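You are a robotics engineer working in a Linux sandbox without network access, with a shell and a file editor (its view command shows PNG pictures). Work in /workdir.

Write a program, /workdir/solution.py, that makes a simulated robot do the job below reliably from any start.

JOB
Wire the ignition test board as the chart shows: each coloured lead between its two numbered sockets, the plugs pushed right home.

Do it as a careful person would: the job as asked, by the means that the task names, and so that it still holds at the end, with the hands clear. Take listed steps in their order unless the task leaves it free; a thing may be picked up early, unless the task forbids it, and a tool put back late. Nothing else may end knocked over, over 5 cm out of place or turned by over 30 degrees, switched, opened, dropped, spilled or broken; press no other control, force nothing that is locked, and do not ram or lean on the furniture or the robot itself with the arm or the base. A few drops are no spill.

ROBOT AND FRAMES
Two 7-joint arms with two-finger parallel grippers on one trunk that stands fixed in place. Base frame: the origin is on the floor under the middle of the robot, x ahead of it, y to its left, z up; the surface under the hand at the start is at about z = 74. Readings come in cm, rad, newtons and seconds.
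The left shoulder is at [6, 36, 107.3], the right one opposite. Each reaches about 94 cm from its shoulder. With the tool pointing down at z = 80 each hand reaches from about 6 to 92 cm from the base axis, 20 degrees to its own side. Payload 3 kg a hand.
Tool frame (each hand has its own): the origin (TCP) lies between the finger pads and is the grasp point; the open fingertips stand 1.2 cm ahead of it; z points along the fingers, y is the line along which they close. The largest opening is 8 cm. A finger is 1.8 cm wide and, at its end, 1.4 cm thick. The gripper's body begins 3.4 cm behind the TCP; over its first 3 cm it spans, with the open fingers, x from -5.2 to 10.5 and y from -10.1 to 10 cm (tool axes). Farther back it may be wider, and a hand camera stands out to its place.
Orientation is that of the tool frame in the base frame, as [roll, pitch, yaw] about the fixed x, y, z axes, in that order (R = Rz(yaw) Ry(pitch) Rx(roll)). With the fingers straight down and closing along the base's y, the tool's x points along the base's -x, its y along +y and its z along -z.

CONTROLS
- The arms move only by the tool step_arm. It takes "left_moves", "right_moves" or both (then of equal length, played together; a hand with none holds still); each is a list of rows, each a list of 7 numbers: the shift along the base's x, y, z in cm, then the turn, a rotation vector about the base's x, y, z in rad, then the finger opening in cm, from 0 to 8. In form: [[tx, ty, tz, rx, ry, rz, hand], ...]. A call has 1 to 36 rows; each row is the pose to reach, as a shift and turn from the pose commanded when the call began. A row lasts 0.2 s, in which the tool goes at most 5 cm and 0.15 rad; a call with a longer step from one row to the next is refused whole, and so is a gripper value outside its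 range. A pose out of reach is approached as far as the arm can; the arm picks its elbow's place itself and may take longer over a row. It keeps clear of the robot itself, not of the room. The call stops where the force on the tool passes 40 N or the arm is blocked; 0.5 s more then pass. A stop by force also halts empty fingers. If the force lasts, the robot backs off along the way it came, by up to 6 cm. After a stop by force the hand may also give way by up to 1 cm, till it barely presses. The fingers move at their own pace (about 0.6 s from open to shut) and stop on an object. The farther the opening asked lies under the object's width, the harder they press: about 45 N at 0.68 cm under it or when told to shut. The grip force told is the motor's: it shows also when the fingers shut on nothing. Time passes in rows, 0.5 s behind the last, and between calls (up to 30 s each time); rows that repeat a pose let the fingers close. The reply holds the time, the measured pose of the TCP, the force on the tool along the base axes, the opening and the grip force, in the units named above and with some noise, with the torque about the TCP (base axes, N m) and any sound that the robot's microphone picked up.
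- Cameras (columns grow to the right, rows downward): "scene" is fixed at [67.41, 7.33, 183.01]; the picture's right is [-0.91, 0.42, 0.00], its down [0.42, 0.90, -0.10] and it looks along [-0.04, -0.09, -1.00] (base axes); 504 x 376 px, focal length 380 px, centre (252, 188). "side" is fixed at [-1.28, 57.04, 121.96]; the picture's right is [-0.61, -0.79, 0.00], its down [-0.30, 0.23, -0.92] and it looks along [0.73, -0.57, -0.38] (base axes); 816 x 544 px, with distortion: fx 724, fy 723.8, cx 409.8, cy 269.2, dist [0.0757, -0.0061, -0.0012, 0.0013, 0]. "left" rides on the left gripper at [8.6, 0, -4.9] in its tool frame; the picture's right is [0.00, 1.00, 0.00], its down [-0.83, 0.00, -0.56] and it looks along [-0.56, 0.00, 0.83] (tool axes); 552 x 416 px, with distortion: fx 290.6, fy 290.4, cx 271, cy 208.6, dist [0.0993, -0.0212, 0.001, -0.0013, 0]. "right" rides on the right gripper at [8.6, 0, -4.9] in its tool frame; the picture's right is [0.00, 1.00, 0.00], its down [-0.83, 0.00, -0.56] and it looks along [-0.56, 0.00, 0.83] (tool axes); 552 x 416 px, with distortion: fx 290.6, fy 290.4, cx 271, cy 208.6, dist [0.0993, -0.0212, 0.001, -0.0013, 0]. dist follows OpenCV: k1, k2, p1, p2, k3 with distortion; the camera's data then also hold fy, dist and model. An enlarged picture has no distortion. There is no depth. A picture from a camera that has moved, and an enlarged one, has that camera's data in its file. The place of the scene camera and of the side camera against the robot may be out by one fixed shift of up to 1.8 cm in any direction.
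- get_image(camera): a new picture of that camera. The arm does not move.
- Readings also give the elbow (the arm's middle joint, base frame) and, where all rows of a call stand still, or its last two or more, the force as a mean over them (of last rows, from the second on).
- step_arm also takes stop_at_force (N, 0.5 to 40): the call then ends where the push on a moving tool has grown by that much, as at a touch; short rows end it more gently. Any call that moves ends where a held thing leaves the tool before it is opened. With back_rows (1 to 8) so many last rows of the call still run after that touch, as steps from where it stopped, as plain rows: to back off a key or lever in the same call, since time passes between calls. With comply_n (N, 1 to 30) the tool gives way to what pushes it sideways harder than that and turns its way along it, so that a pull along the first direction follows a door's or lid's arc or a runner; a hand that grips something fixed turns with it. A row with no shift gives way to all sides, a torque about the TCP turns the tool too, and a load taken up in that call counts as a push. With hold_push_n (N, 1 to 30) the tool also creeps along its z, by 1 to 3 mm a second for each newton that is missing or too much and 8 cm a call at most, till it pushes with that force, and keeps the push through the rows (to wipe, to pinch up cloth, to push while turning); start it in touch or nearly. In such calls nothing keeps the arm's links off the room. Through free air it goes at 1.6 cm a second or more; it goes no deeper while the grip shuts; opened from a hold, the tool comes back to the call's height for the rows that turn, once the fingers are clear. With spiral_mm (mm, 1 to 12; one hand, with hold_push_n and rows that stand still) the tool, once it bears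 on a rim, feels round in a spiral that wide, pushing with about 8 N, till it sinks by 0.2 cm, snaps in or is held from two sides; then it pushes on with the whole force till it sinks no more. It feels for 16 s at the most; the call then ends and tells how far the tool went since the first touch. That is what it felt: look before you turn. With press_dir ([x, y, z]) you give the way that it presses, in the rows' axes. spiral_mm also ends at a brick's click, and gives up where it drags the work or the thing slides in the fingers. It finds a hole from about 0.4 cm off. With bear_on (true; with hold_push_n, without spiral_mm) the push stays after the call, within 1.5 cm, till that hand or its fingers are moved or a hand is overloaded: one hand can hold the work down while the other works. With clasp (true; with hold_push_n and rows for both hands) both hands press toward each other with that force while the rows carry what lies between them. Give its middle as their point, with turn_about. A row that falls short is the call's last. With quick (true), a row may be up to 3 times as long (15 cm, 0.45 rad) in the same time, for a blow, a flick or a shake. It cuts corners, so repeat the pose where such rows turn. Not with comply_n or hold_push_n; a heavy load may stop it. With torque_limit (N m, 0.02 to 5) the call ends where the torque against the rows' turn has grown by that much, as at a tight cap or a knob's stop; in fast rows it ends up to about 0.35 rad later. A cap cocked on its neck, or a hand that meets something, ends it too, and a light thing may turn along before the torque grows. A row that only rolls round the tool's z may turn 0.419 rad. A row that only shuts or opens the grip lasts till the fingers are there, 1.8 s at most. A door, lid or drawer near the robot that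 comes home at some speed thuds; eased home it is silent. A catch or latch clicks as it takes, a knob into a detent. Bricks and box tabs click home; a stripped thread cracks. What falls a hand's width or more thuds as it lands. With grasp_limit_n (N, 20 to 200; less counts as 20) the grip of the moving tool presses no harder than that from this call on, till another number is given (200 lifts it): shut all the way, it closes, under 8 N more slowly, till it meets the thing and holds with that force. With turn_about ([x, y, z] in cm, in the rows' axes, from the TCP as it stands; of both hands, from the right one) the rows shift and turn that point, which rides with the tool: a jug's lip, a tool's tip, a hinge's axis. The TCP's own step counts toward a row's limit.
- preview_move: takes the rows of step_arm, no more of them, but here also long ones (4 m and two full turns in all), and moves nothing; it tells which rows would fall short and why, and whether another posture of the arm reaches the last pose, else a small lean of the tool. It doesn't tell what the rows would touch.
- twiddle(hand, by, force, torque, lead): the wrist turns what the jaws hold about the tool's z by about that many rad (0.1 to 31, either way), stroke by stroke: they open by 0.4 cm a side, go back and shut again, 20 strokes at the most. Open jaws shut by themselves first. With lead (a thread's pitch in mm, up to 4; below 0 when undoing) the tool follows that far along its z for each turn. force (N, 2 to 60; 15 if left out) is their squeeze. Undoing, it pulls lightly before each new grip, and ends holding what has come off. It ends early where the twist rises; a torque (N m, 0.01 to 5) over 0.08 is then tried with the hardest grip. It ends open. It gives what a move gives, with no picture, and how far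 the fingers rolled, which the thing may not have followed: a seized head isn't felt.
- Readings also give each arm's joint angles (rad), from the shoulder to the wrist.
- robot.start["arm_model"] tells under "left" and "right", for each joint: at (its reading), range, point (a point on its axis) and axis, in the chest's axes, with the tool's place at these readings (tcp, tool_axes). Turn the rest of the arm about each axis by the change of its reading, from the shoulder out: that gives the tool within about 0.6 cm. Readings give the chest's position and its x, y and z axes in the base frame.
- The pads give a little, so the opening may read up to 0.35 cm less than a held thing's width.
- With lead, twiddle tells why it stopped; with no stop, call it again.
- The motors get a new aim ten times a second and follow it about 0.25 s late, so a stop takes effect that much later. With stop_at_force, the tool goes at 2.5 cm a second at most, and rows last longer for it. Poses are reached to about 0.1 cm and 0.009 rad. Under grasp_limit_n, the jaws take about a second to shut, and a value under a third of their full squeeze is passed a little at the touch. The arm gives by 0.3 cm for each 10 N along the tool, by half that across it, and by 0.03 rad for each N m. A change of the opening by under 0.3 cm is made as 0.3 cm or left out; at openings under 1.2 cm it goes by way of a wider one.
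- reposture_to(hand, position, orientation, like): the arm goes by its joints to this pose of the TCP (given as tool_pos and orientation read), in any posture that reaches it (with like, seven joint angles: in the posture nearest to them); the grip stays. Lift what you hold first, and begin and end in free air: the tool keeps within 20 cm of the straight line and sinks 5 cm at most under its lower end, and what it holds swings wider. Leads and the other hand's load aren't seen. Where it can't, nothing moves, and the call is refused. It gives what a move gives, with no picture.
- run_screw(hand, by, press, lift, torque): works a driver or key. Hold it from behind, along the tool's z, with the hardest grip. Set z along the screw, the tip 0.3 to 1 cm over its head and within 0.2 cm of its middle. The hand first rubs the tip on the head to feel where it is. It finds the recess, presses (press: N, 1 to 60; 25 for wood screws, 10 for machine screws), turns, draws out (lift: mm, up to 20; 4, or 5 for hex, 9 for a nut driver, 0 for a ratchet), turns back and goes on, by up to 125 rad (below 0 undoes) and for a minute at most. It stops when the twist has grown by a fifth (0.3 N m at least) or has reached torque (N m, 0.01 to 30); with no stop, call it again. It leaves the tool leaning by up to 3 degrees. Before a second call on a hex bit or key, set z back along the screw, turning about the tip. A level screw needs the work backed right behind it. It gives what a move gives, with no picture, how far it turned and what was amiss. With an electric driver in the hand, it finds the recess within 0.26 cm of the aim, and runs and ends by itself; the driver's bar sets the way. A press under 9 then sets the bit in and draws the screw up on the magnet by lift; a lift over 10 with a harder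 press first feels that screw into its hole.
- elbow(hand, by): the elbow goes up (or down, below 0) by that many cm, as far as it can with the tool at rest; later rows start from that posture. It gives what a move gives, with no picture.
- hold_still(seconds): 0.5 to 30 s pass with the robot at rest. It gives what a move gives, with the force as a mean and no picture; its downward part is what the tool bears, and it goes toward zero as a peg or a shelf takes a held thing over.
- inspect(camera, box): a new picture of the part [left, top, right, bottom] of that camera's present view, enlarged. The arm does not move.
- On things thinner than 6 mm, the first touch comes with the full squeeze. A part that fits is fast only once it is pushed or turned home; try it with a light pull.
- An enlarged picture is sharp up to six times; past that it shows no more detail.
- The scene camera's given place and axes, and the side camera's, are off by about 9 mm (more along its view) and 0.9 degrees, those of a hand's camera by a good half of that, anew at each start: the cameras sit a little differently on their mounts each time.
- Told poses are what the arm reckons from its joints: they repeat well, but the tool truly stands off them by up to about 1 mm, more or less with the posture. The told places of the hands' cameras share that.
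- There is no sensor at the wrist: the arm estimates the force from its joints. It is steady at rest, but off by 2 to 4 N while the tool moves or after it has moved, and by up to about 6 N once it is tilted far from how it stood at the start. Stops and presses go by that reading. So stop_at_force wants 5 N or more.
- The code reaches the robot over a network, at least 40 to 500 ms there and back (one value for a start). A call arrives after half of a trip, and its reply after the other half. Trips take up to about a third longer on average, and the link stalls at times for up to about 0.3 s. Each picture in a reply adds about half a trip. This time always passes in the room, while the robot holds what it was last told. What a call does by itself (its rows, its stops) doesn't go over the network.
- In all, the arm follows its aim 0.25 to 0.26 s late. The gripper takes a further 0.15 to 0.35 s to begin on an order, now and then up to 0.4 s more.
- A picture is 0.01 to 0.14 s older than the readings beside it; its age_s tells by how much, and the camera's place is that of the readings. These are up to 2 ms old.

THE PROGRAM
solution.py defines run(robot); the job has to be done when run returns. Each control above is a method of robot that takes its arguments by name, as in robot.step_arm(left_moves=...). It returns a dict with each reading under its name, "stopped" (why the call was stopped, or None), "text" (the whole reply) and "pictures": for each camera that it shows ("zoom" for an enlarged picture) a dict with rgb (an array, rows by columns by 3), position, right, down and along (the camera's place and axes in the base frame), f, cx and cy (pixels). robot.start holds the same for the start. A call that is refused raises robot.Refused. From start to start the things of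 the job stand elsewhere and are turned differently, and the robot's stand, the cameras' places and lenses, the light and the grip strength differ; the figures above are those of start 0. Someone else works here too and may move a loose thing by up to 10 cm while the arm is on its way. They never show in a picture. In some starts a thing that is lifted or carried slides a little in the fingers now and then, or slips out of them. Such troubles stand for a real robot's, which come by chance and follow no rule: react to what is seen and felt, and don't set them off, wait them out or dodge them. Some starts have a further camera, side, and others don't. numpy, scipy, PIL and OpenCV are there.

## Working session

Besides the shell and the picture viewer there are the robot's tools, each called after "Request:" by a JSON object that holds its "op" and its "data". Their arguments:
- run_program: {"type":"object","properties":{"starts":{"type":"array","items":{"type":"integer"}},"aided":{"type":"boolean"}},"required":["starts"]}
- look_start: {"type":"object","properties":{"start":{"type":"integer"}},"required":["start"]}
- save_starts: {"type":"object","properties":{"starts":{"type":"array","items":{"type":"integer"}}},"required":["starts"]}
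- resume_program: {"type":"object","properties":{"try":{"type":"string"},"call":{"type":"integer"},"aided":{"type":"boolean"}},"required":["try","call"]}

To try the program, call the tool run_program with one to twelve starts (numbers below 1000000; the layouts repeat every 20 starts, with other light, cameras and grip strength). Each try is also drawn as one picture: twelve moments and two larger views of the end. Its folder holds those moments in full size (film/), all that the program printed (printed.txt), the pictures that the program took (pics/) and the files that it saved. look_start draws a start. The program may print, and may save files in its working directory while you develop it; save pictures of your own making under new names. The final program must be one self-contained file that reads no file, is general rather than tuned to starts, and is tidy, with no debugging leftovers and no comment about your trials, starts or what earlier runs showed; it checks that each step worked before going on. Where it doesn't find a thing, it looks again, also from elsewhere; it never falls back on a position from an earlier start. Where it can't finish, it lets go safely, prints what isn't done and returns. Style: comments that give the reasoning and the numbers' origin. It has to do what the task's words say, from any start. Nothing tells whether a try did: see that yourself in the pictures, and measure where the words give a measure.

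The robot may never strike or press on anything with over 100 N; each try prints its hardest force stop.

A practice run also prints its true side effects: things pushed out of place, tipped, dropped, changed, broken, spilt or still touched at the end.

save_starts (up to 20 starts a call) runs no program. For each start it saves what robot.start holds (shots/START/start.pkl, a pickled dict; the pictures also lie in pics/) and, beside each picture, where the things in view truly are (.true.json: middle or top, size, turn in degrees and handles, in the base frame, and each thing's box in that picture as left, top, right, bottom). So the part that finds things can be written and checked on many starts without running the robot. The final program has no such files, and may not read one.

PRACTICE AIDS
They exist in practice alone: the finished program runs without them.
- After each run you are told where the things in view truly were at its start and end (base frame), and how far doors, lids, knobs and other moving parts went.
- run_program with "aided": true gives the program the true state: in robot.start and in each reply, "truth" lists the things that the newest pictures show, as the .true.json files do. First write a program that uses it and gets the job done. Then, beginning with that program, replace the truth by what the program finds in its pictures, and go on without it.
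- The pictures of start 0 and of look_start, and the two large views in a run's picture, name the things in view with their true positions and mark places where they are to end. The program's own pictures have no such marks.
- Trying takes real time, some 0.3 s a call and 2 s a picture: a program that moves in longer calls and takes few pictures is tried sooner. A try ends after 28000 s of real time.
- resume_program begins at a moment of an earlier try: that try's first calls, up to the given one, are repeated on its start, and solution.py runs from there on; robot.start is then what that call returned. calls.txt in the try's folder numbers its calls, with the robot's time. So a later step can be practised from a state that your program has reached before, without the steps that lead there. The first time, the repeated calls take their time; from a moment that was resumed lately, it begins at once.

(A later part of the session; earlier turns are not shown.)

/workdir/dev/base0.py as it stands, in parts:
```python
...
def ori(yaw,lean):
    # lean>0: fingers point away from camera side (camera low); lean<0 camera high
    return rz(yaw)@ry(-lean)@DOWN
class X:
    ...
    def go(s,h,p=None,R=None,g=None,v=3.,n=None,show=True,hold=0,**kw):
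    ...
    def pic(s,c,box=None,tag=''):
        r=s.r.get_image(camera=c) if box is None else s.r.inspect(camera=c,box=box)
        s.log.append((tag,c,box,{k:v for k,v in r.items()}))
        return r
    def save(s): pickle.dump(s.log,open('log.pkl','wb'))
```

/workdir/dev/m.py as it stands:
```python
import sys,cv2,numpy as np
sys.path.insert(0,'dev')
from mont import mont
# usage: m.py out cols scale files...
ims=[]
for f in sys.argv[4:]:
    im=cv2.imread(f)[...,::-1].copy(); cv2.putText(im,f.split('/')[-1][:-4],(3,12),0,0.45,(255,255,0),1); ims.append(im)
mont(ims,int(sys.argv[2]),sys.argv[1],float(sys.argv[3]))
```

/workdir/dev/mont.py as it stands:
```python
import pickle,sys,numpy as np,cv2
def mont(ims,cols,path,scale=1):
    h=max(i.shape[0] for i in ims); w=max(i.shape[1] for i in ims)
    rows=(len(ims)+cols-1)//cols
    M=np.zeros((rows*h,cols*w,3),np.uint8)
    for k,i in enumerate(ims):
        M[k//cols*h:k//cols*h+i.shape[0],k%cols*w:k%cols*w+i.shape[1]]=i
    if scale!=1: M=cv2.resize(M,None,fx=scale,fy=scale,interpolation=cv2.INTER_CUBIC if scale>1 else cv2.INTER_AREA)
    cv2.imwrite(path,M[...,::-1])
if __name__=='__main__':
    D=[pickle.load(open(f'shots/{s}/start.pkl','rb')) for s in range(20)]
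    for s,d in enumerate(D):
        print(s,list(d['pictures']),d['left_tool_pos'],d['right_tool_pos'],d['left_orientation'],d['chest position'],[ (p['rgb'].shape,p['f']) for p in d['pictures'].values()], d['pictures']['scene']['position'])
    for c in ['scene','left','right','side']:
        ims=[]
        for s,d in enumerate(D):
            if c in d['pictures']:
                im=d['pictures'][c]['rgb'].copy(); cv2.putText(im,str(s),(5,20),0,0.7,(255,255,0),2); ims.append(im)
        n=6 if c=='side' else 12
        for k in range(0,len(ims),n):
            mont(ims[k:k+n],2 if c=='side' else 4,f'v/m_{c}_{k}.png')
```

View /workdir/v/a.png

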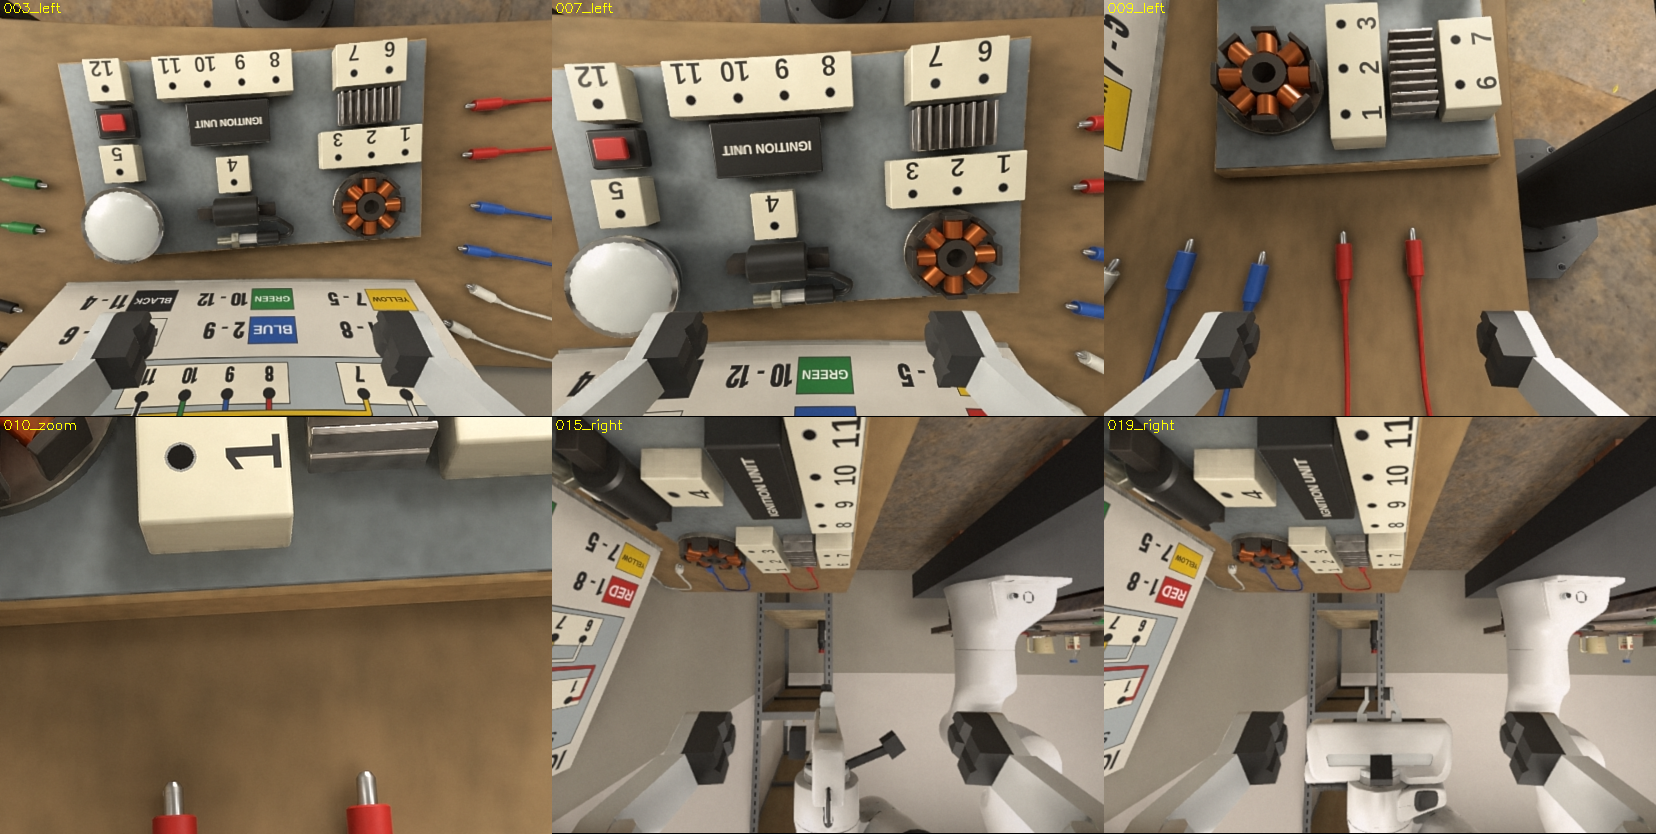

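View /workdir/runs/002_start2/pics/011_side.png

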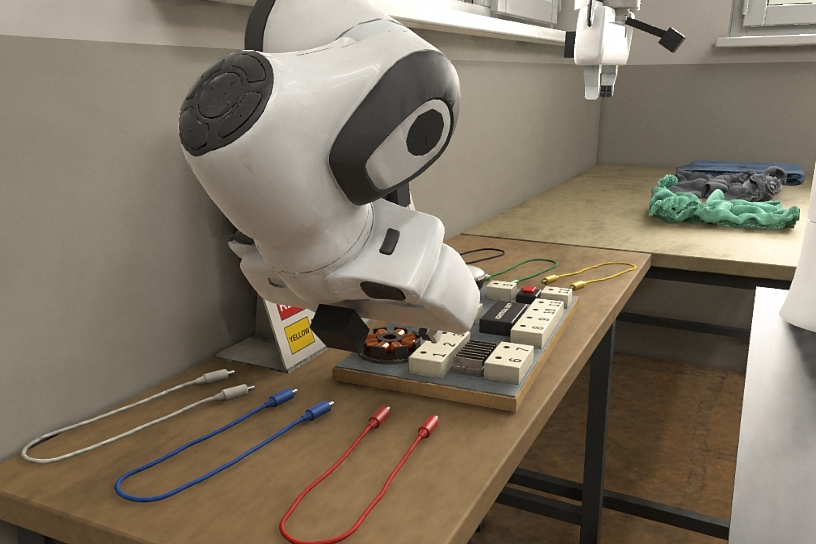

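```bash
cd /workdir; cat dev/base0.py > solution.py; cat >> solution.py <<'E'
def run(robot):
    x=X(robot)
    x.go('right',[40,-35,105])
    x.go('left',[40,5,95],ori(0,0),g=1.2)
    x.go('right',[40,-15,100],ori(90,56))
    x.pic('right',tag='hand')
    x.pic('right',[186,130,356,258],tag='hand')
    x.go('left',[40,5,95],ori(-90,0),g=1.2)
    x.pic('right',tag='hand')
    x.pic('right',[186,130,356,258],tag='hand')
    x.go('left',[40,5,95],ori(-45,0),g=5)
    x.pic('right',[186,130,356,258],tag='hand')
    x.go('left',[40,5,92],ori(0,0),g=5)
    x.pic('right',tag='hand')
    x.go('right',[40,-35,105],ori(0,0))
    for p,y,l in [([55,-5,100],0,-25),([45,-5,92],0,0),([47,5,92],45,-10),([47,-15,95],-45,-10),([52,3,90],0,-30),([52,-18,90],0,-30),([45,-8,100],80,-30)]:
        x.go('left',p,ori(y,l),g=8)
        x.pic('left',tag='board')
    x.go('left',[46,20,92],ori(90,-34))
    x.go('left',[46,24,81],ori(90,-34))
    x.pic('left',tag='plug')
    x.pic('left',[171,130,371,280],tag='plug')
    x.go('left',[46,24,95],ori(90,-34))
    x.go('left',[45,30,105],ori(0,0))
    for p,y,l in [([55,-5,100],0,-25),([45,-5,92],0,0),([47,5,92],45,-10),([47,-15,95],-45,-10),([52,3,90],0,-30),([52,-18,90],0,-30),([45,-8,100],-80,-30)]:
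        x.go('right',p,ori(y,l),g=8)
        x.pic('right',tag='board')
    x.go('right',[45,-8,95],ori(0,30))
    x.pic('right',tag='chart')
    x.go('right',[45,-8,95],ori(0,50))
    x.pic('right',tag='chart')
    x.go('right',[45,-30,100],ori(0,30))
    x.pic('right',tag='chart')
    x.save()
E
```

```text
(no output)
```

Request:
{"op": "run_program", "data": {"starts": [2], "aided": true}}

```text
start 2: the program ran to its end; ended at 78 s after 53 calls; force stops 0; side effects: none; picture: runs/003_start2/film.png
truly, at the start (base frame, cm): red lead middle [44.7, 30.4, 74.3]; red plug middle [42.8, 18.7, 74.6], turned -177.0 degrees; red plug middle [48.0, 19.1, 74.6], turned 4.0 degrees; blue lead middle [58.8, 31.4, 74.3]; blue plug middle [54.2, 20.5, 74.6], turned 170.0 degrees; blue plug middle [59.3, 19.6, 74.6], turned 170.0 degrees; white lead middle [70.7, 30.4, 74.2]; white plug middle [64.5, 20.7, 74.6], turned 153.0 degrees; white plug middle [69.2, 18.3, 74.6], turned -27.0 degrees; yellow lead middle [40.1, -47.3, 74.3]; yellow plug middle [41.5, -35.6, 74.6], turned 160.0 degrees; yellow plug middle [46.4, -37.3, 74.6], turned -19.0 degrees; green lead middle [51.9, -43.5, 74.3]; green plug middle [51.2, -31.7, 74.6], turned 171.0 degrees; green plug middle [56.3, -32.5, 74.6], turned -9.0 degrees; black lead middle [64.1, -47.5, 74.3]
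truly, at the end (base frame, cm): red lead middle [44.7, 30.4, 74.3]; red plug middle [42.8, 18.7, 74.6], turned -177.0 degrees; red plug middle [48.0, 19.1, 74.6], turned 4.0 degrees; blue lead middle [58.8, 31.4, 74.3]; blue plug middle [54.2, 20.5, 74.6], turned 170.0 degrees; blue plug middle [59.3, 19.6, 74.6], turned 170.0 degrees; white lead middle [70.7, 30.4, 74.2]; white plug middle [64.5, 20.7, 74.6], turned 153.0 degrees; white plug middle [69.2, 18.3, 74.6], turned -27.0 degrees; yellow lead middle [40.1, -47.3, 74.3]; yellow plug middle [41.5, -35.6, 74.6], turned 160.0 degrees; yellow plug middle [46.4, -37.3, 74.6], turned -19.0 degrees; green lead middle [51.9, -43.5, 74.3]; green plug middle [51.2, -31.7, 74.6], turned 171.0 degrees; green plug middle [56.3, -32.5, 74.6], turned -9.0 degrees; black lead middle [64.1, -47.5, 74.3]
5, 0.621, 1.641] stop None []
left -> [46. 20. 92.] got [45.99, 19.93, 92.01] rot err [-0.005  0.003 -0.004] F [0.5, -1.2, 1.2] w 7.99 0.0 q [0.192, -0.075, 0.058, 2.635, 1.018, 0.703, 0.977] stop None []
left -> [46. 24. 81.] got [46.02, 24.07, 80.97] rot err [ 0.003 -0.005 -0.002] F [0.5, -0.6, 0.8] w 7.99 0.0 q [0.147, 0.244, 0.038, 2.573, 1.267, 0.599, 0.579] stop None []
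left -> [46. 24. 95.] got [45.94, 24.05, 95.02] rot err [0.002 0.001 0.004] F [2.1, -2.8, -0.5] w 7.99 0.0 q [0.126, -0.18, 0.005, 2.656, 0.883, 0.798, 1.026] stop None []
left -> [ 45.  30. 105.] got [45.02, 29.93, 105.04] rot err [ 0.004  0.002 -0.004] F [1.5, -1.2, -1.3] w 7.99 0.0 q [0.133, -0.443, 0.023, 2.58, 0.007, 1.007, 0.145] stop None []
right -> [ 55.  -5. 100.] got [55.0, -4.96, 100.03] rot err [-0.001 -0.002  0.001] F [0.4, -0.3, -0.4] w 7.99 0.0 q [0.278, 0.407, 0.257, 1.676, 0.115, 1.452, 0.497] stop None []
right -> [45. -5. 92.] got [44.95, -5.0, 91.96] rot err [ 0.002 -0.004 -0.004] F [0.3, -0.4, -0.9] w 7.99 0.2 q [0.38, 0.091, 0.29, 2.4, -0.044, 0.651, 0.705] stop None []
right -> [47.  5. 92.] got [47.13, 4.91, 91.97] rot err [-0.006  0.004  0.003] F [1.0, 0.7, -0.2] w 7.99 0.1 q [0.428, 0.4, 0.382, 1.936, -0.171, 1.023, 0.11] stop None []
right -> [ 47. -15.  95.] got [46.91, -14.99, 95.05] rot err [ 0.004 -0.004 -0.   ] F [1.2, -0.6, -1.8] w 7.99 0.0 q [0.243, -0.051, 0.188, 2.461, 0.244, 0.801, 1.04] stop None []
right -> [52.  3. 90.] got [52.0, 2.97, 89.99] rot err [-0.005  0.     0.003] F [0.8, 2.1, -0.3] w 7.99 0.0 q [0.36, 0.641, 0.311, 1.602, 0.122, 1.353, 0.597] stop None []
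right -> [ 52. -18.  90.] got [52.03, -17.94, 90.04] rot err [ 0.001 -0.004 -0.   ] F [0.5, 1.8, -0.2] w 7.99 0.1 q [0.12, 0.365, 0.208, 2.014, 0.096, 1.265, 0.281] stop None []
right -> [ 45.  -8. 100.] got [44.99, -8.07, 99.97] rot err [ 0.     0.001 -0.004] F [0.3, 0.2, -1.8] w 7.99 0.1 q [0.206, -0.155, 0.297, 2.489, 0.803, 0.794, 1.325] stop None []
right -> [45. -8. 95.] got [44.98, -7.99, 95.02] rot err [-0.001 -0.001  0.003] F [0.9, -1.4, 0.2] w 7.99 0.0 q [-0.045, -0.112, 0.641, 2.628, -0.955, 0.274, 1.489] stop None []
right -> [45. -8. 95.] got [44.98, -7.96, 94.94] rot err [-0.001  0.005 -0.003] F [1.6, -0.8, 0.3] w 7.99 0.0 q [-0.796, -0.791, 1.496, 2.766, -0.574, -0.229, 1.543] stop None []
right -> [ 45. -30. 100.] got [45.06, -30.0, 100.04] rot err [ 0.003 -0.005  0.003] F [0.4, 0.6, 0.2] w 7.99 0.0 q [0.241, -0.515, -0.206, 2.965, -0.644, 0.188, 0.634] stop None []
```

```bash
cd /workdir; P=runs/003_start2/pics; ls $P/*.png | xargs -n1 basename | tr '\n' ' '; python3 dev/m.py v/a.png 3 1.2 $(ls $P/*.png | sed -n '5,10p');  python3 dev/m.py v/b.png 3 1 $(ls $P/*.png | sed -n '18,19p;27,29p')
```

```text
000_left.png 000_right.png 000_scene.png 000_side.png 005_right.png 006_zoom.png 008_right.png 009_zoom.png 012_zoom.png 014_right.png 018_left.png 020_left.png 023_left.png 025_left.png 028_left.png 030_left.png 033_left.png 036_left.png 037_zoom.png 043_right.png 045_right.png 047_right.png 050_right.png 052_right.png 054_right.png 057_right.png 059_right.png 062_right.png 064_right.png 
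```

View /workdir/v/a.png

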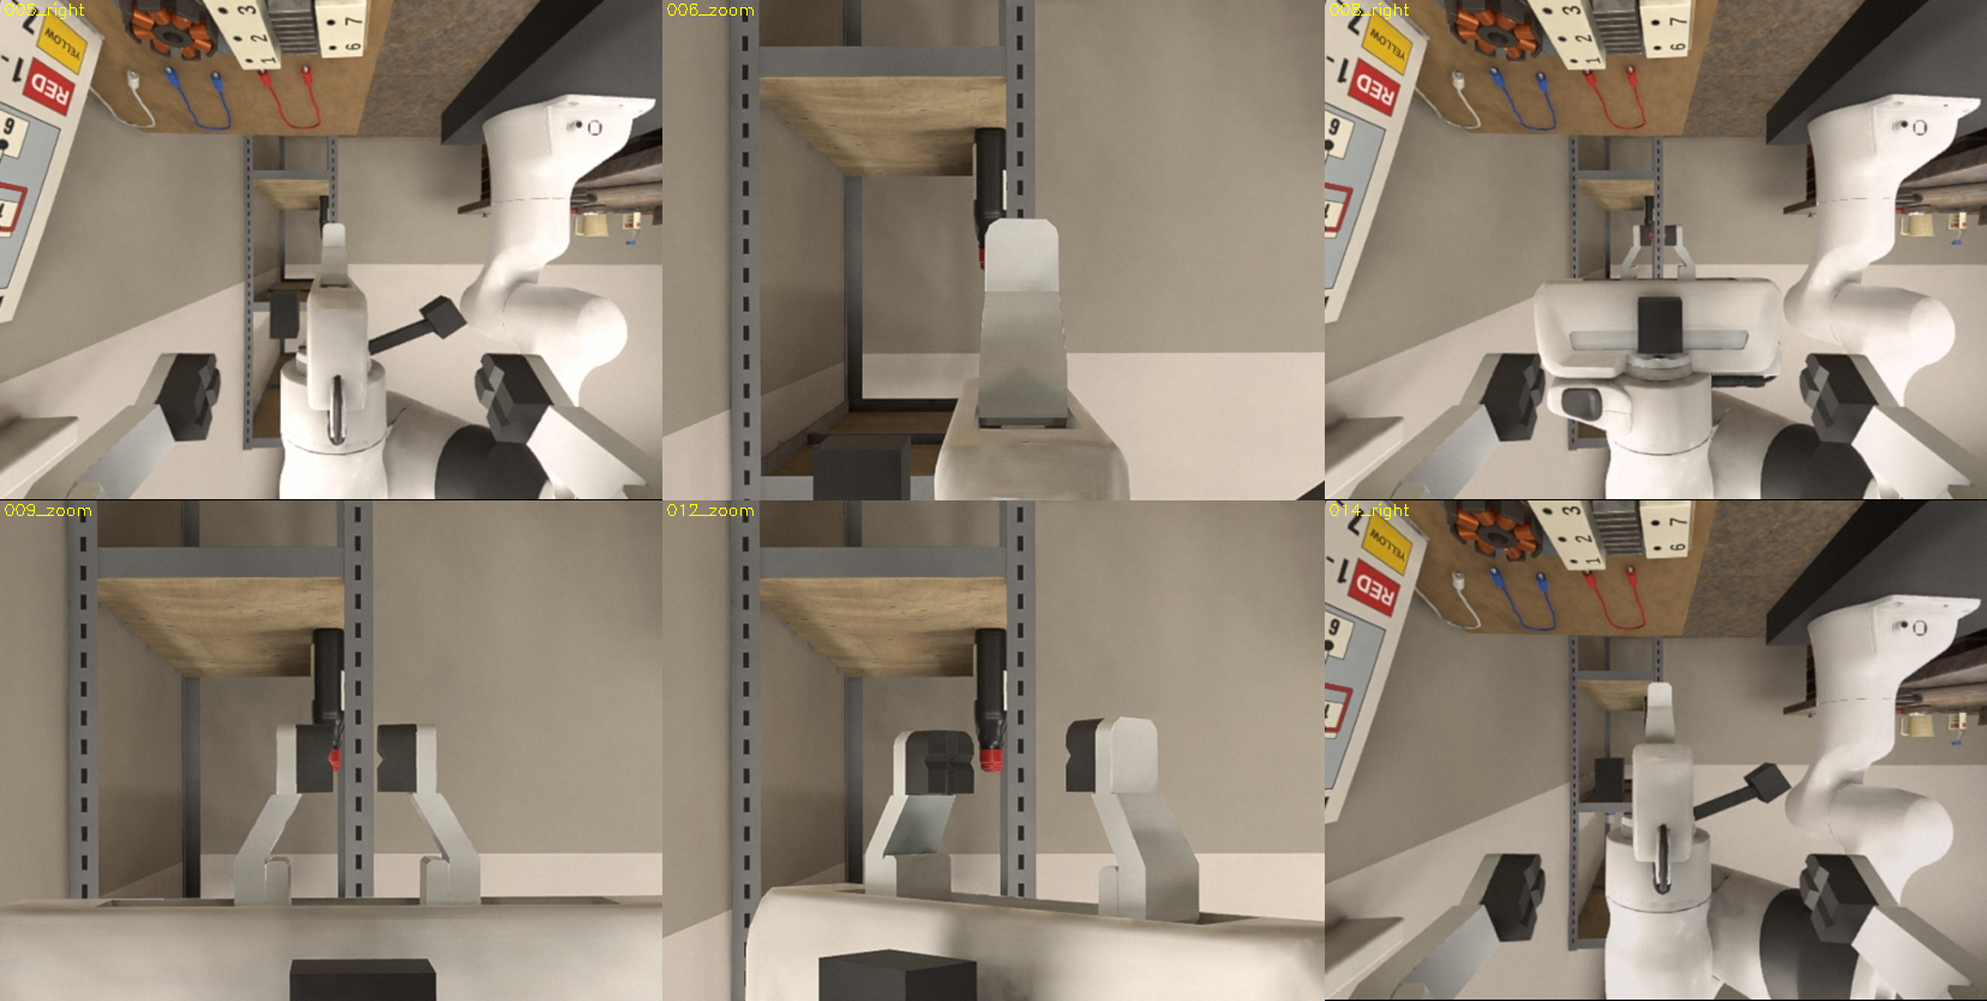

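View /workdir/v/b.png

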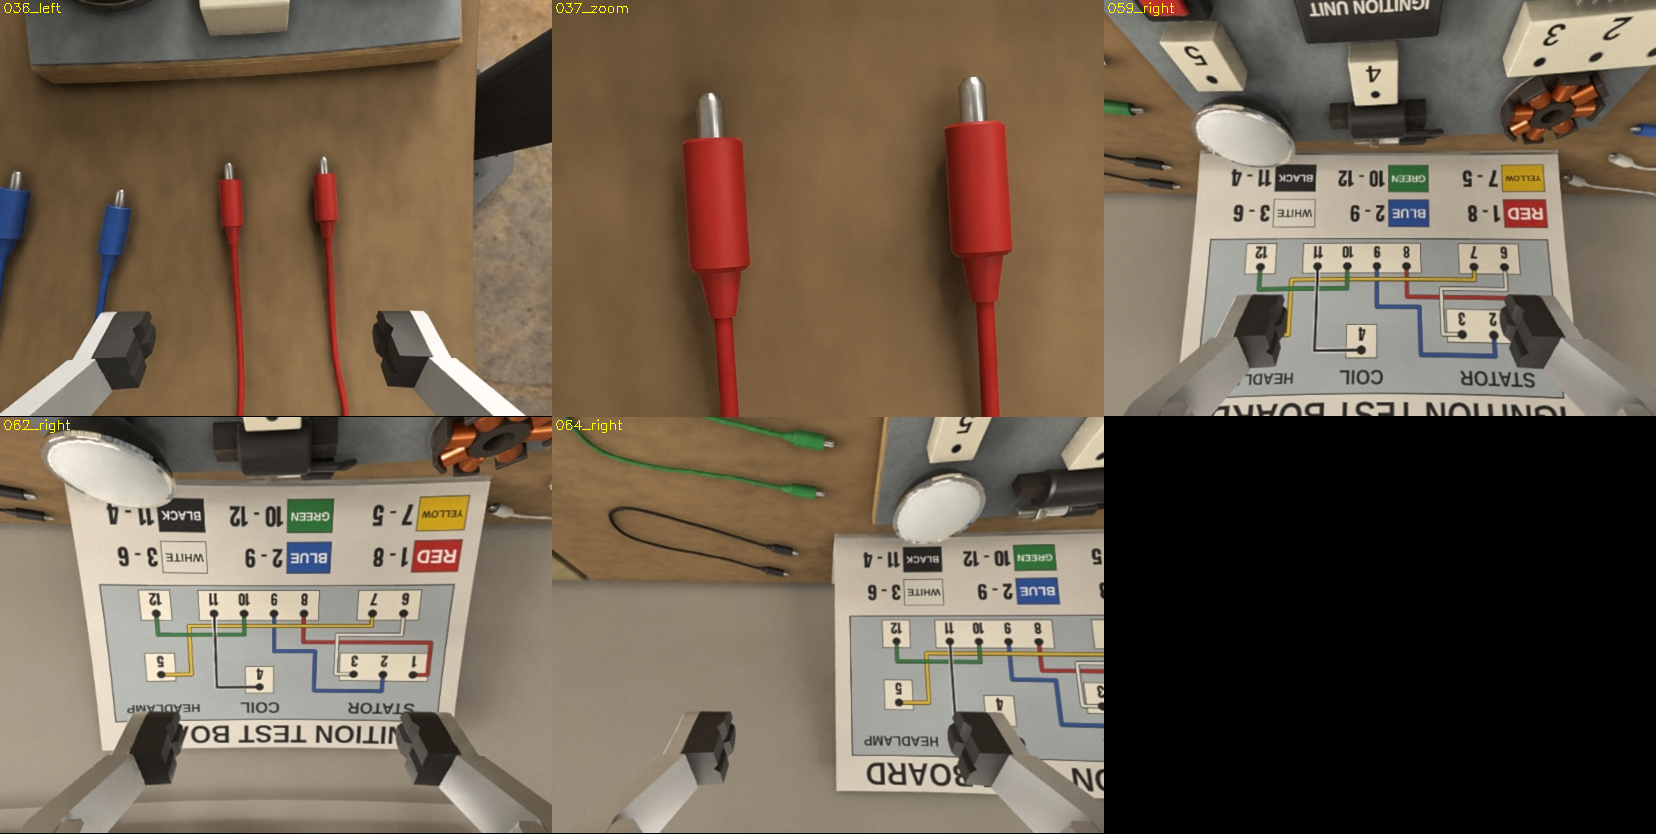

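```bash
cd /workdir; cat > dev/geo0.py <<'E'
import numpy as np, cv2, pickle
from scipy.spatial.transform import Rotation as Rot
class Cam:
    def __init__(s,p):
        s.rgb=p['rgb']; s.t=np.array(p['position'],float); R=np.array([p['right'],p['down'],p['along']],float).T
        u,_,v=np.linalg.svd(R); s.R=u@v
        s.K=np.array([[p['f'],0,p['cx']],[0,p.get('fy',p['f']),p['cy']],[0,0,1.]]); s.d=np.array(p.get('dist',np.zeros(5)),float)
    def proj(s,P):
        P=np.atleast_2d(P); Q=(P-s.t)@s.R
        return cv2.projectPoints(Q.reshape(-1,1,3),np.zeros(3),np.zeros(3),s.K,s.d)[0].reshape(-1,2)
    def rays(s,uv):
        n=cv2.undistortPoints(np.array(uv,float).reshape(-1,1,2),s.K,s.d).reshape(-1,2)
        return np.c_[n,np.ones(len(n))]@s.R.T
    def plane(s,uv,val,ax=2):
        r=s.rays(uv); return s.t+r*((val-s.t[ax])/r[:,ax])[:,None]
    def ortho(s,z,x0,x1,y0,y1,res):
        xs=np.arange(x1,x0,-1/res); ys=np.arange(y1,y0,-1/res)
        X,Y=np.meshgrid(xs,ys,indexing='ij'); uv=s.proj(np.c_[X.ravel(),Y.ravel(),np.full(X.size,z)]).astype(np.float32)
        return cv2.remap(s.rgb,uv[:,0].reshape(X.shape),uv[:,1].reshape(X.shape),cv2.INTER_CUBIC)
def load(run):
    return [(t,c,b,Cam(list(r['pictures'].values())[0]),r) for t,c,b,r in pickle.load(open(f'runs/{run}/log.pkl','rb'))]
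E
cat > dev/t1.py <<'E'
import sys; sys.path.insert(0,'dev')
from geo0 import *
from scipy.optimize import least_squares
L=load('003_start2')
np.set_printoptions(precision=3,suppress=True,linewidth=150)
def holes(c):
    g=cv2.cvtColor(c.rgb,cv2.COLOR_RGB2GRAY).astype(np.float32)
    bg=cv2.morphologyEx(g,cv2.MORPH_CLOSE,np.ones((25,25)))
    m=((g<0.55*bg)&(bg>150)).astype(np.uint8)
    n,lab,st,ce=cv2.connectedComponentsWithStats(m)
    out=[]
    for i in range(1,n):
        if not 20<st[i,4]<500: continue
        uv=np.argwhere(lab==i)[:,::-1]; P=c.plane(uv,78)[:,:2]; ev=np.sqrt(np.linalg.eigvalsh(np.cov(P.T)))*4
        a=np.abs(np.linalg.det(c.plane([ce[i]+[1,0],ce[i]+[0,1]],78)[:,:2]-c.plane([ce[i]],78)[:,:2]))*len(uv)
        if ev[0]>0.5 and ev[1]<0.9 and a/(np.pi/4*ev[0]*ev[1])>0.93: out.append((ce[i],P.mean(0),ev))
    return out
B=[(l[1],l[3]) for l in L if l[0]=='board']
for h,c in B[:2]:
    for o in holes(c): print(o)
    print()
pickle.dump([(h,holes(c)) for h,c in B],open('/tmp/h.pkl','wb'))
E
python3 dev/t1.py
```

```text
(array([389.175,  70.3  ]), array([40.873,  6.148]), array([0.617, 0.679]))
(array([353.905,  73.381]), array([41.081,  2.863]), array([0.658, 0.683]))
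(array([275.842,  79.5  ]), array([41.575, -4.588]), array([0.631, 0.674]))
(array([241.5  ,  81.833]), array([41.806, -7.899]), array([0.621, 0.644]))
(array([207.1 ,  83.55]), array([ 42.009, -11.202]), array([0.652, 0.678]))
(array([172.128,  85.128]), array([ 42.222, -14.523]), array([0.63 , 0.666]))
(array([104.95 ,  87.925]), array([ 42.658, -20.745]), array([0.628, 0.654]))
(array([404.886, 152.886]), array([48.515,  8.333]), array([0.647, 0.669]))
(array([371.029, 155.382]), array([48.731,  5.038]), array([0.627, 0.691]))
(array([337.844, 157.625]), array([48.936,  1.739]), array([0.598, 0.696]))
(array([118.972, 171.083]), array([ 50.421, -20.233]), array([0.644, 0.69 ]))
(array([233.344, 182.   ]), array([51.423, -8.914]), array([0.638, 0.694]))

(array([464.982,  89.679]), array([40.759,  6.223]), array([0.644, 0.671]))
(array([405.96,  95.33]), array([40.982,  2.929]), array([0.641, 0.667]))
(array([282.5, 105.5]), array([41.48 , -4.517]), array([0.636, 0.668]))
(array([230.129, 108.729]), array([41.69 , -7.818]), array([0.635, 0.661]))
(array([177.837, 111.593]), array([ 41.913, -11.124]), array([0.633, 0.668]))
(array([124.857, 113.857]), array([ 42.127, -14.431]), array([0.653, 0.671]))
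(array([ 21.621, 117.8  ]), array([ 42.548, -20.683]), array([0.655, 0.664]))
(array([454.527, 199.055]), array([48.4  ,  8.367]), array([0.642, 0.675]))
(array([407.8 , 201.54]), array([48.627,  5.103]), array([0.636, 0.673]))
(array([362.708, 203.854]), array([48.848,  1.807]), array([0.645, 0.67 ]))
(array([ 79.184, 219.   ]), array([ 50.354, -20.209]), array([0.664, 0.681]))
(array([227.128, 228.641]), array([51.336, -8.867]), array([0.65 , 0.672]))
```

```bash
cd /workdir; cat >> dev/t1.py <<'E'
H=[(h,c,holes(c)) for h,c in B]
ref=np.array([o[1] for o in H[0][2]]); num=[6,7,8,9,10,11,12,1,2,3,5,4]
S0=np.zeros((12,3)); 
for n,p in zip(num,ref): S0[n-1]=[*p,78]
obs=[]
for h,c,hs in H:
    ids=[];uv=[]
    for o in hs:
        d=np.linalg.norm(S0[:,:2]-o[1],axis=1)
        if d.min()<1.5: ids.append(d.argmin()); uv.append(o[0])
    obs.append((h,c,np.array(ids),np.array(uv)))
import copy
def corr(c,e):
    c=copy.copy(c); c.t=c.t+c.R@e[:3]; c.R=c.R@Rot.from_rotvec(e[3:6]).as_matrix(); return c
def res(x,w=False):
    S=x[:36].reshape(12,3); E={'left':x[36:42],'right':x[42:48]}; o=x[48:50]
    r=[(corr(c,E[h]).proj(S[ids])-o-uv) for h,c,ids,uv in obs]
    if w: return r
    return np.r_[np.concatenate(r).ravel(),o*3]
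f=least_squares(res,np.r_[S0.ravel(),np.zeros(14)])
print('rms',np.sqrt(np.mean(f.fun**2))); print(f.x[:36].reshape(12,3)); print(f.x[36:])
for r in res(f.x,True): print(len(r),r.mean(0),r.std(0))
S=f.x[:36].reshape(12,3); u=S[5]-S[11]; a=np.arctan2(u[1],u[0])-np.pi/2; print(np.degrees(a))
Rb=Rot.from_euler('z',a).as_matrix(); print((S-S[8])@Rb)
pickle.dump((f.x,a),open('/tmp/cal.pkl','wb'))
E
python3 dev/t1.py | tail -45
```

```text
(array([389.175,  70.3  ]), array([40.873,  6.148]), array([0.617, 0.679]))
(array([353.905,  73.381]), array([41.081,  2.863]), array([0.658, 0.683]))
(array([275.842,  79.5  ]), array([41.575, -4.588]), array([0.631, 0.674]))
(array([241.5  ,  81.833]), array([41.806, -7.899]), array([0.621, 0.644]))
(array([207.1 ,  83.55]), array([ 42.009, -11.202]), array([0.652, 0.678]))
(array([172.128,  85.128]), array([ 42.222, -14.523]), array([0.63 , 0.666]))
(array([104.95 ,  87.925]), array([ 42.658, -20.745]), array([0.628, 0.654]))
(array([404.886, 152.886]), array([48.515,  8.333]), array([0.647, 0.669]))
(array([371.029, 155.382]), array([48.731,  5.038]), array([0.627, 0.691]))
(array([337.844, 157.625]), array([48.936,  1.739]), array([0.598, 0.696]))
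(array([118.972, 171.083]), array([ 50.421, -20.233]), array([0.644, 0.69 ]))
(array([233.344, 182.   ]), array([51.423, -8.914]), array([0.638, 0.694]))

(array([464.982,  89.679]), array([40.759,  6.223]), array([0.644, 0.671]))
(array([405.96,  95.33]), array([40.982,  2.929]), array([0.641, 0.667]))
(array([282.5, 105.5]), array([41.48 , -4.517]), array([0.636, 0.668]))
(array([230.129, 108.729]), array([41.69 , -7.818]), array([0.635, 0.661]))
(array([177.837, 111.593]), array([ 41.913, -11.124]), array([0.633, 0.668]))
(array([124.857, 113.857]), array([ 42.127, -14.431]), array([0.653, 0.671]))
(array([ 21.621, 117.8  ]), array([ 42.548, -20.683]), array([0.655, 0.664]))
(array([454.527, 199.055]), array([48.4  ,  8.367]), array([0.642, 0.675]))
(array([407.8 , 201.54]), array([48.627,  5.103]), array([0.636, 0.673]))
(array([362.708, 203.854]), array([48.848,  1.807]), array([0.645, 0.67 ]))
(array([ 79.184, 219.   ]), array([ 50.354, -20.209]), array([0.664, 0.681]))
(array([227.128, 228.641]), array([51.336, -8.867]), array([0.65 , 0.672]))
Traceback (most recent call last):
  File "/workdir/dev/t1.py", line 42, in <module>
    f=least_squares(res,np.r_[S0.ravel(),np.zeros(14)])
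  File "/workdir/dev/t1.py", line 39, in res
    r=[(corr(c,E[h]).proj(S[ids])-o-uv) for h,c,ids,uv in obs]
                          ~^^^^^
IndexError: arrays used as indices must be of integer (or boolean) type
```

```bash
cd /workdir; sed -i 's/    obs.append((h,c,np.array(ids),np.array(uv)))/    if ids: obs.append((h,c,np.array(ids),np.array(uv)))/; s/for h,c in B\[:2\]:/for h,c in B[:0]:/' dev/t1.py; python3 dev/t1.py | tail -45
```

```text
rms 0.3010534820212638
[[ 47.9     9.117  78.013]
 [ 48.128   5.721  78.015]
 [ 48.333   2.32   78.056]
 [ 50.876  -8.625  78.068]
 [ 49.864 -20.208  78.016]
 [ 40.032   6.882  78.012]
 [ 40.26    3.483  78.013]
 [ 40.775  -4.203  78.059]
 [ 41.003  -7.581  78.043]
 [ 41.233 -10.968  78.05 ]
 [ 41.462 -14.357  78.046]
 [ 41.89  -20.744  78.006]]
[ 0.2   -0.341 -0.925  0.002  0.006  0.    -0.774  0.203 -1.005 -0.005  0.004  0.     0.183 -0.012]
12 [ 0.006 -0.51 ] [0.108 0.105]
12 [-0.339 -0.054] [0.153 0.124]
7 [0.196 0.43 ] [0.096 0.14 ]
8 [-0.174 -0.133] [0.105 0.116]
10 [ 0.188 -0.06 ] [0.109 0.072]
7 [ 0.279 -0.005] [0.072 0.127]
12 [0.04  0.433] [0.122 0.188]
12 [-0.333 -0.113] [0.118 0.133]
10 [-0.064 -0.163] [0.101 0.129]
8 [0.333 0.288] [0.085 0.181]
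4 [-0.2   -0.309] [0.089 0.063]
7 [-0.34   0.236] [0.111 0.055]
12 [0.542 0.036] [0.115 0.126]
3.848314271981739
[[  8.002  16.198  -0.03 ]
 [  8.001  12.795  -0.028]
 [  7.977   9.387   0.013]
 [  9.78   -1.704   0.024]
 [  7.994 -13.193  -0.027]
 [  0.001  14.497  -0.031]
 [  0.001  11.09   -0.03 ]
 [ -0.001   3.386   0.015]
 [  0.      0.      0.   ]
 [  0.002  -3.395   0.007]
 [  0.003  -6.791   0.003]
 [  0.001 -13.193  -0.038]]
```

```bash
cd /workdir; cat > dev/t2.py <<'E'
import sys; sys.path.insert(0,'dev')
from geo0 import *
import copy
from mont import mont
np.set_printoptions(precision=2,suppress=True,linewidth=150)
L=load('003_start2'); x,a=pickle.load(open('/tmp/cal.pkl','rb'))
S=x[:36].reshape(12,3); E={'left':x[36:42],'right':x[42:48]}
Rb=Rot.from_euler('z',a).as_matrix(); O=np.r_[S[8,:2],74]
def corr(c,e,board=True):
    c=copy.copy(c); c.t=c.t+c.R@e[:3]; c.R=c.R@Rot.from_rotvec(e[3:6]).as_matrix()
    if board: c.t=(c.t-O)@Rb; c.R=Rb.T@c.R
    return c
C=[corr(l[3],E[l[1]]) for l in L]
CW=[corr(l[3],E[l[1]],False) for l in L]
def grid(im,x1,y1,res,st=2):
    im=im.copy()
    for k in range(-60,100,st):
        r=int((x1-k)*res); c=int((y1-k)*res)
        cv2.line(im,(0,r),(8,r),(255,255,0)); cv2.putText(im,str(k),(9,r+4),0,.35,(255,255,0))
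        cv2.line(im,(c,0),(c,8),(255,255,0)); cv2.putText(im,str(k),(c-7,19),0,.35,(255,255,0))
        for j in range(-60,100,st): cv2.circle(im,(int((y1-j)*res),r),1,(0,255,255),-1)
    return im
if __name__=='__main__':
    for i,l in enumerate(L): print(i,l[0],l[1],C[i].t)
    mont([grid(C[6].ortho(z,-6,24,-22,24,20),24,24,20) for z in (1.5,4)],2,'v/a.png')
    # plane sweep height map
    idx=[6,7,8,9,10,11,12,15,16,17,18,19,20,21]
    zs=np.arange(0,8,.1); cost=[]
    for z in zs:
        ims=np.array([cv2.cvtColor(C[i].ortho(z,-6,24,-22,24,10),cv2.COLOR_RGB2GRAY) for i in idx],np.float32)
        ok=ims>0
        hp=np.array([im-cv2.GaussianBlur(im,(0,0),4) for im in ims]); hp/=np.array([np.sqrt(cv2.GaussianBlur(h*h,(0,0),4))+4 for h in hp]); hp[~ok]=np.nan
        med=np.nanmedian(hp,0); d=np.nanmean(np.minimum(np.abs(hp-med),.6),0)/ (np.abs(med)*.5+.3)
        cost.append(cv2.GaussianBlur(np.nan_to_num(d,nan=1),(0,0),3))
    Z=zs[np.argmin(cost,0)]
    im=cv2.resize(cv2.applyColorMap((Z*32).astype(np.uint8),cv2.COLORMAP_TURBO)[...,::-1],None,fx=3,fy=3,interpolation=0)
    for r in range(10,300,20):
        for c in range(10,460,20): cv2.putText(im,'%.1f'%Z[r,c],(c*3-10,r*3+4),0,.4,(0,0,0))
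    cv2.imwrite('v/b.png',grid(im,24,24,30)[...,::-1])
E
python3 dev/t2.py 2>/dev/null
```

```text
0 hand right [ -1.37 -17.27  21.93]
1 hand right [ -1.39 -17.26  21.93]
2 hand right [ -1.4  -17.26  21.94]
3 hand right [ -1.4  -17.26  21.94]
4 hand right [ -1.4  -17.26  21.94]
5 hand right [ -1.41 -17.26  21.94]
6 board left [ 8.09  2.14 34.96]
7 board left [-5.18  3.05 23.45]
8 board left [ 0.64  6.72 25.07]
9 board left [ 0.14 -1.42 27.99]
10 board left [ 6.36 10.31 25.48]
11 board left [  4.92 -10.7   25.43]
12 board left [ 2.56 -5.94 35.52]
13 plug left [ 6.62 26.36 16.77]
14 plug left [ 6.6  26.33 16.77]
15 board right [ 8.46  1.39 35.15]
16 board right [-4.88  2.16 23.9 ]
17 board right [ 1.63  6.39 25.46]
18 board right [-0.33 -2.35 28.42]
19 board right [ 6.82  9.47 25.6 ]
20 board right [  5.38 -11.52  25.63]
21 board right [ 2.69  4.03 35.63]
22 chart right [-6.73 -0.7  21.62]
23 chart right [-6.3  -0.69 17.91]
24 chart right [ -8.17 -22.69  26.61]
```

View /workdir/v/a.png

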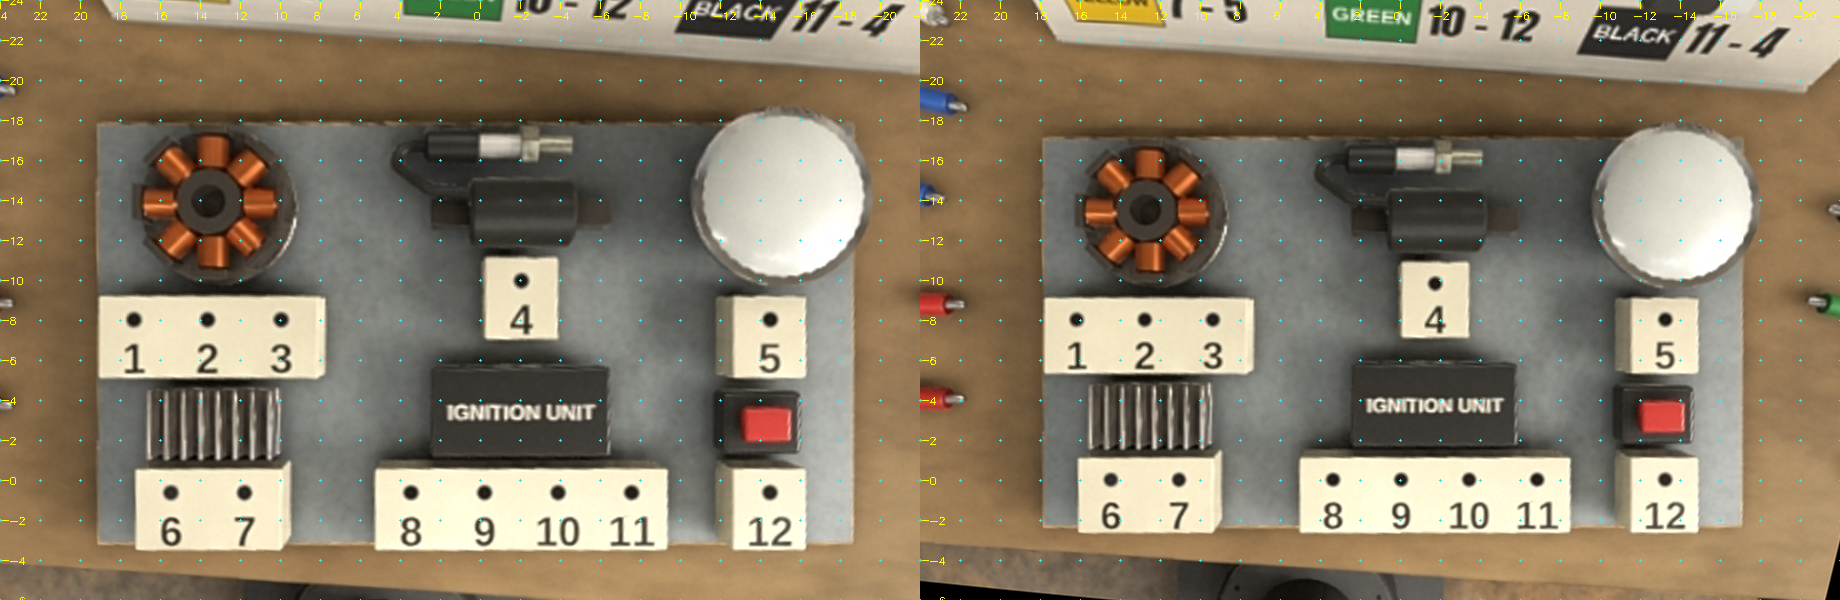

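View /workdir/v/b.png

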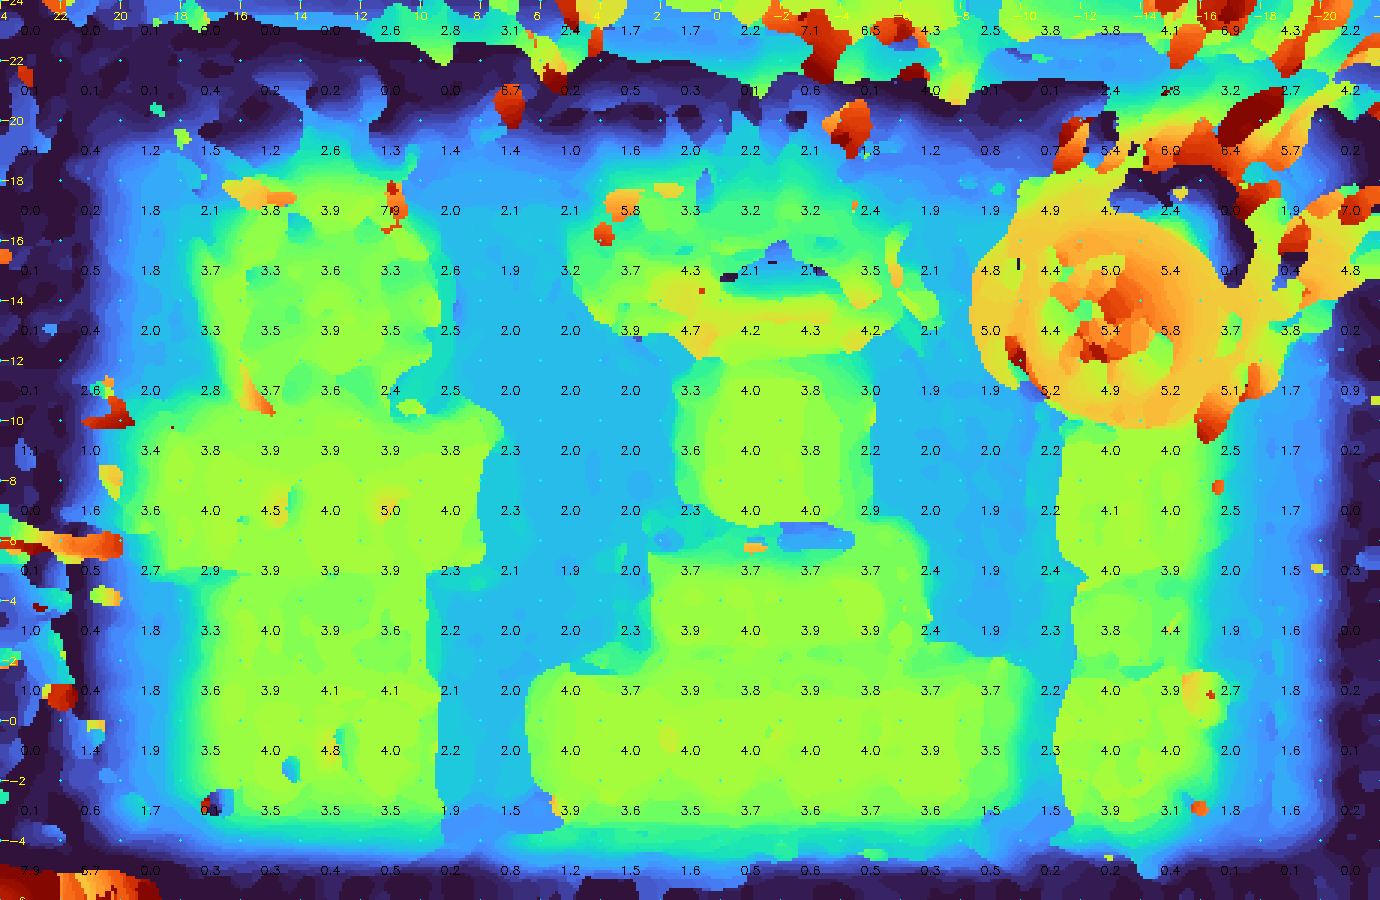

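```bash
cd /workdir; cat > dev/t3.py <<'E'
import sys; sys.path.insert(0,'dev')
from t2 import *
sift=cv2.SIFT_create()
def tri(cs,uvs):
    A=np.zeros((3,3));b=np.zeros(3)
    for c,uv in zip(cs,uvs):
        r=c.rays([uv])[0]; r/=np.linalg.norm(r); M=np.eye(3)-np.outer(r,r); A+=M; b+=M@c.t
    P=np.linalg.solve(A,b); return P,max(np.linalg.norm(c.proj(P)[0]-uv) for c,uv in zip(cs,uvs))
pts=[]
for i,j in [(22,24),(23,24),(23,6),(22,6),(22,15),(23,0)]:
    k1,d1=sift.detectAndCompute(CW[i].rgb,None);k2,d2=sift.detectAndCompute(CW[j].rgb,None)
    for m,n in cv2.BFMatcher().knnMatch(d1,d2,k=2):
        if m.distance<.8*n.distance:
            P,e=tri([CW[i],CW[j]],[k1[m.queryIdx].pt,k2[m.trainIdx].pt])
            if e<1 and P[0]>61 and P[2]>75 and P[0]<80: pts.append(P)
pts=np.array(pts); w=np.ones(len(pts))
A=np.c_[np.ones(len(pts)),pts[:,1],pts[:,2]-74]
for it in range(30):
    co=np.linalg.lstsq(A*w[:,None],pts[:,0]*w,rcond=None)[0]; r=A@co-pts[:,0]; w=1/np.sqrt(1+(r/.1)**2)
print(len(pts),co,np.round(co,4).tolist(),np.median(abs(r)),np.degrees(np.arctan(co[2])))
def chart(c,res=30):
    ys=np.arange(20,-30,-1/res); ss=np.arange(36,-2,-1/res); Sg,Y=np.meshgrid(ss,ys,indexing='ij'); t=np.arctan(co[2])
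    Z=Sg*np.cos(t); P=np.c_[(co[0]+co[1]*Y+co[2]*Z).ravel(),Y.ravel(),Z.ravel()+74]
    uv=c.proj(P).astype(np.float32)
    return grid(cv2.remap(c.rgb,uv[:,0].reshape(Y.shape),uv[:,1].reshape(Y.shape),cv2.INTER_CUBIC),36,20,res)
mont([chart(CW[23],18),grid(CW[24].ortho(74,40,78,-62,-12,18),78,-12,18)],2,'v/a.png')
print(O)
import json
d=pickle.load(open('shots/3/start.pkl','rb'))
E
python3 dev/t3.py; python3 dev/m.py v/b.png 2 1 shots/3/pics/000_side.png shots/6/pics/000_side.png shots/9/pics/000_side.png shots/16/pics/000_scene.png
```

```text
672 [63.02 -0.    0.33] [63.0216, -0.0048, 0.327] 0.07604951116978498 18.10790203615563
[41.   -7.58 74.  ]
```

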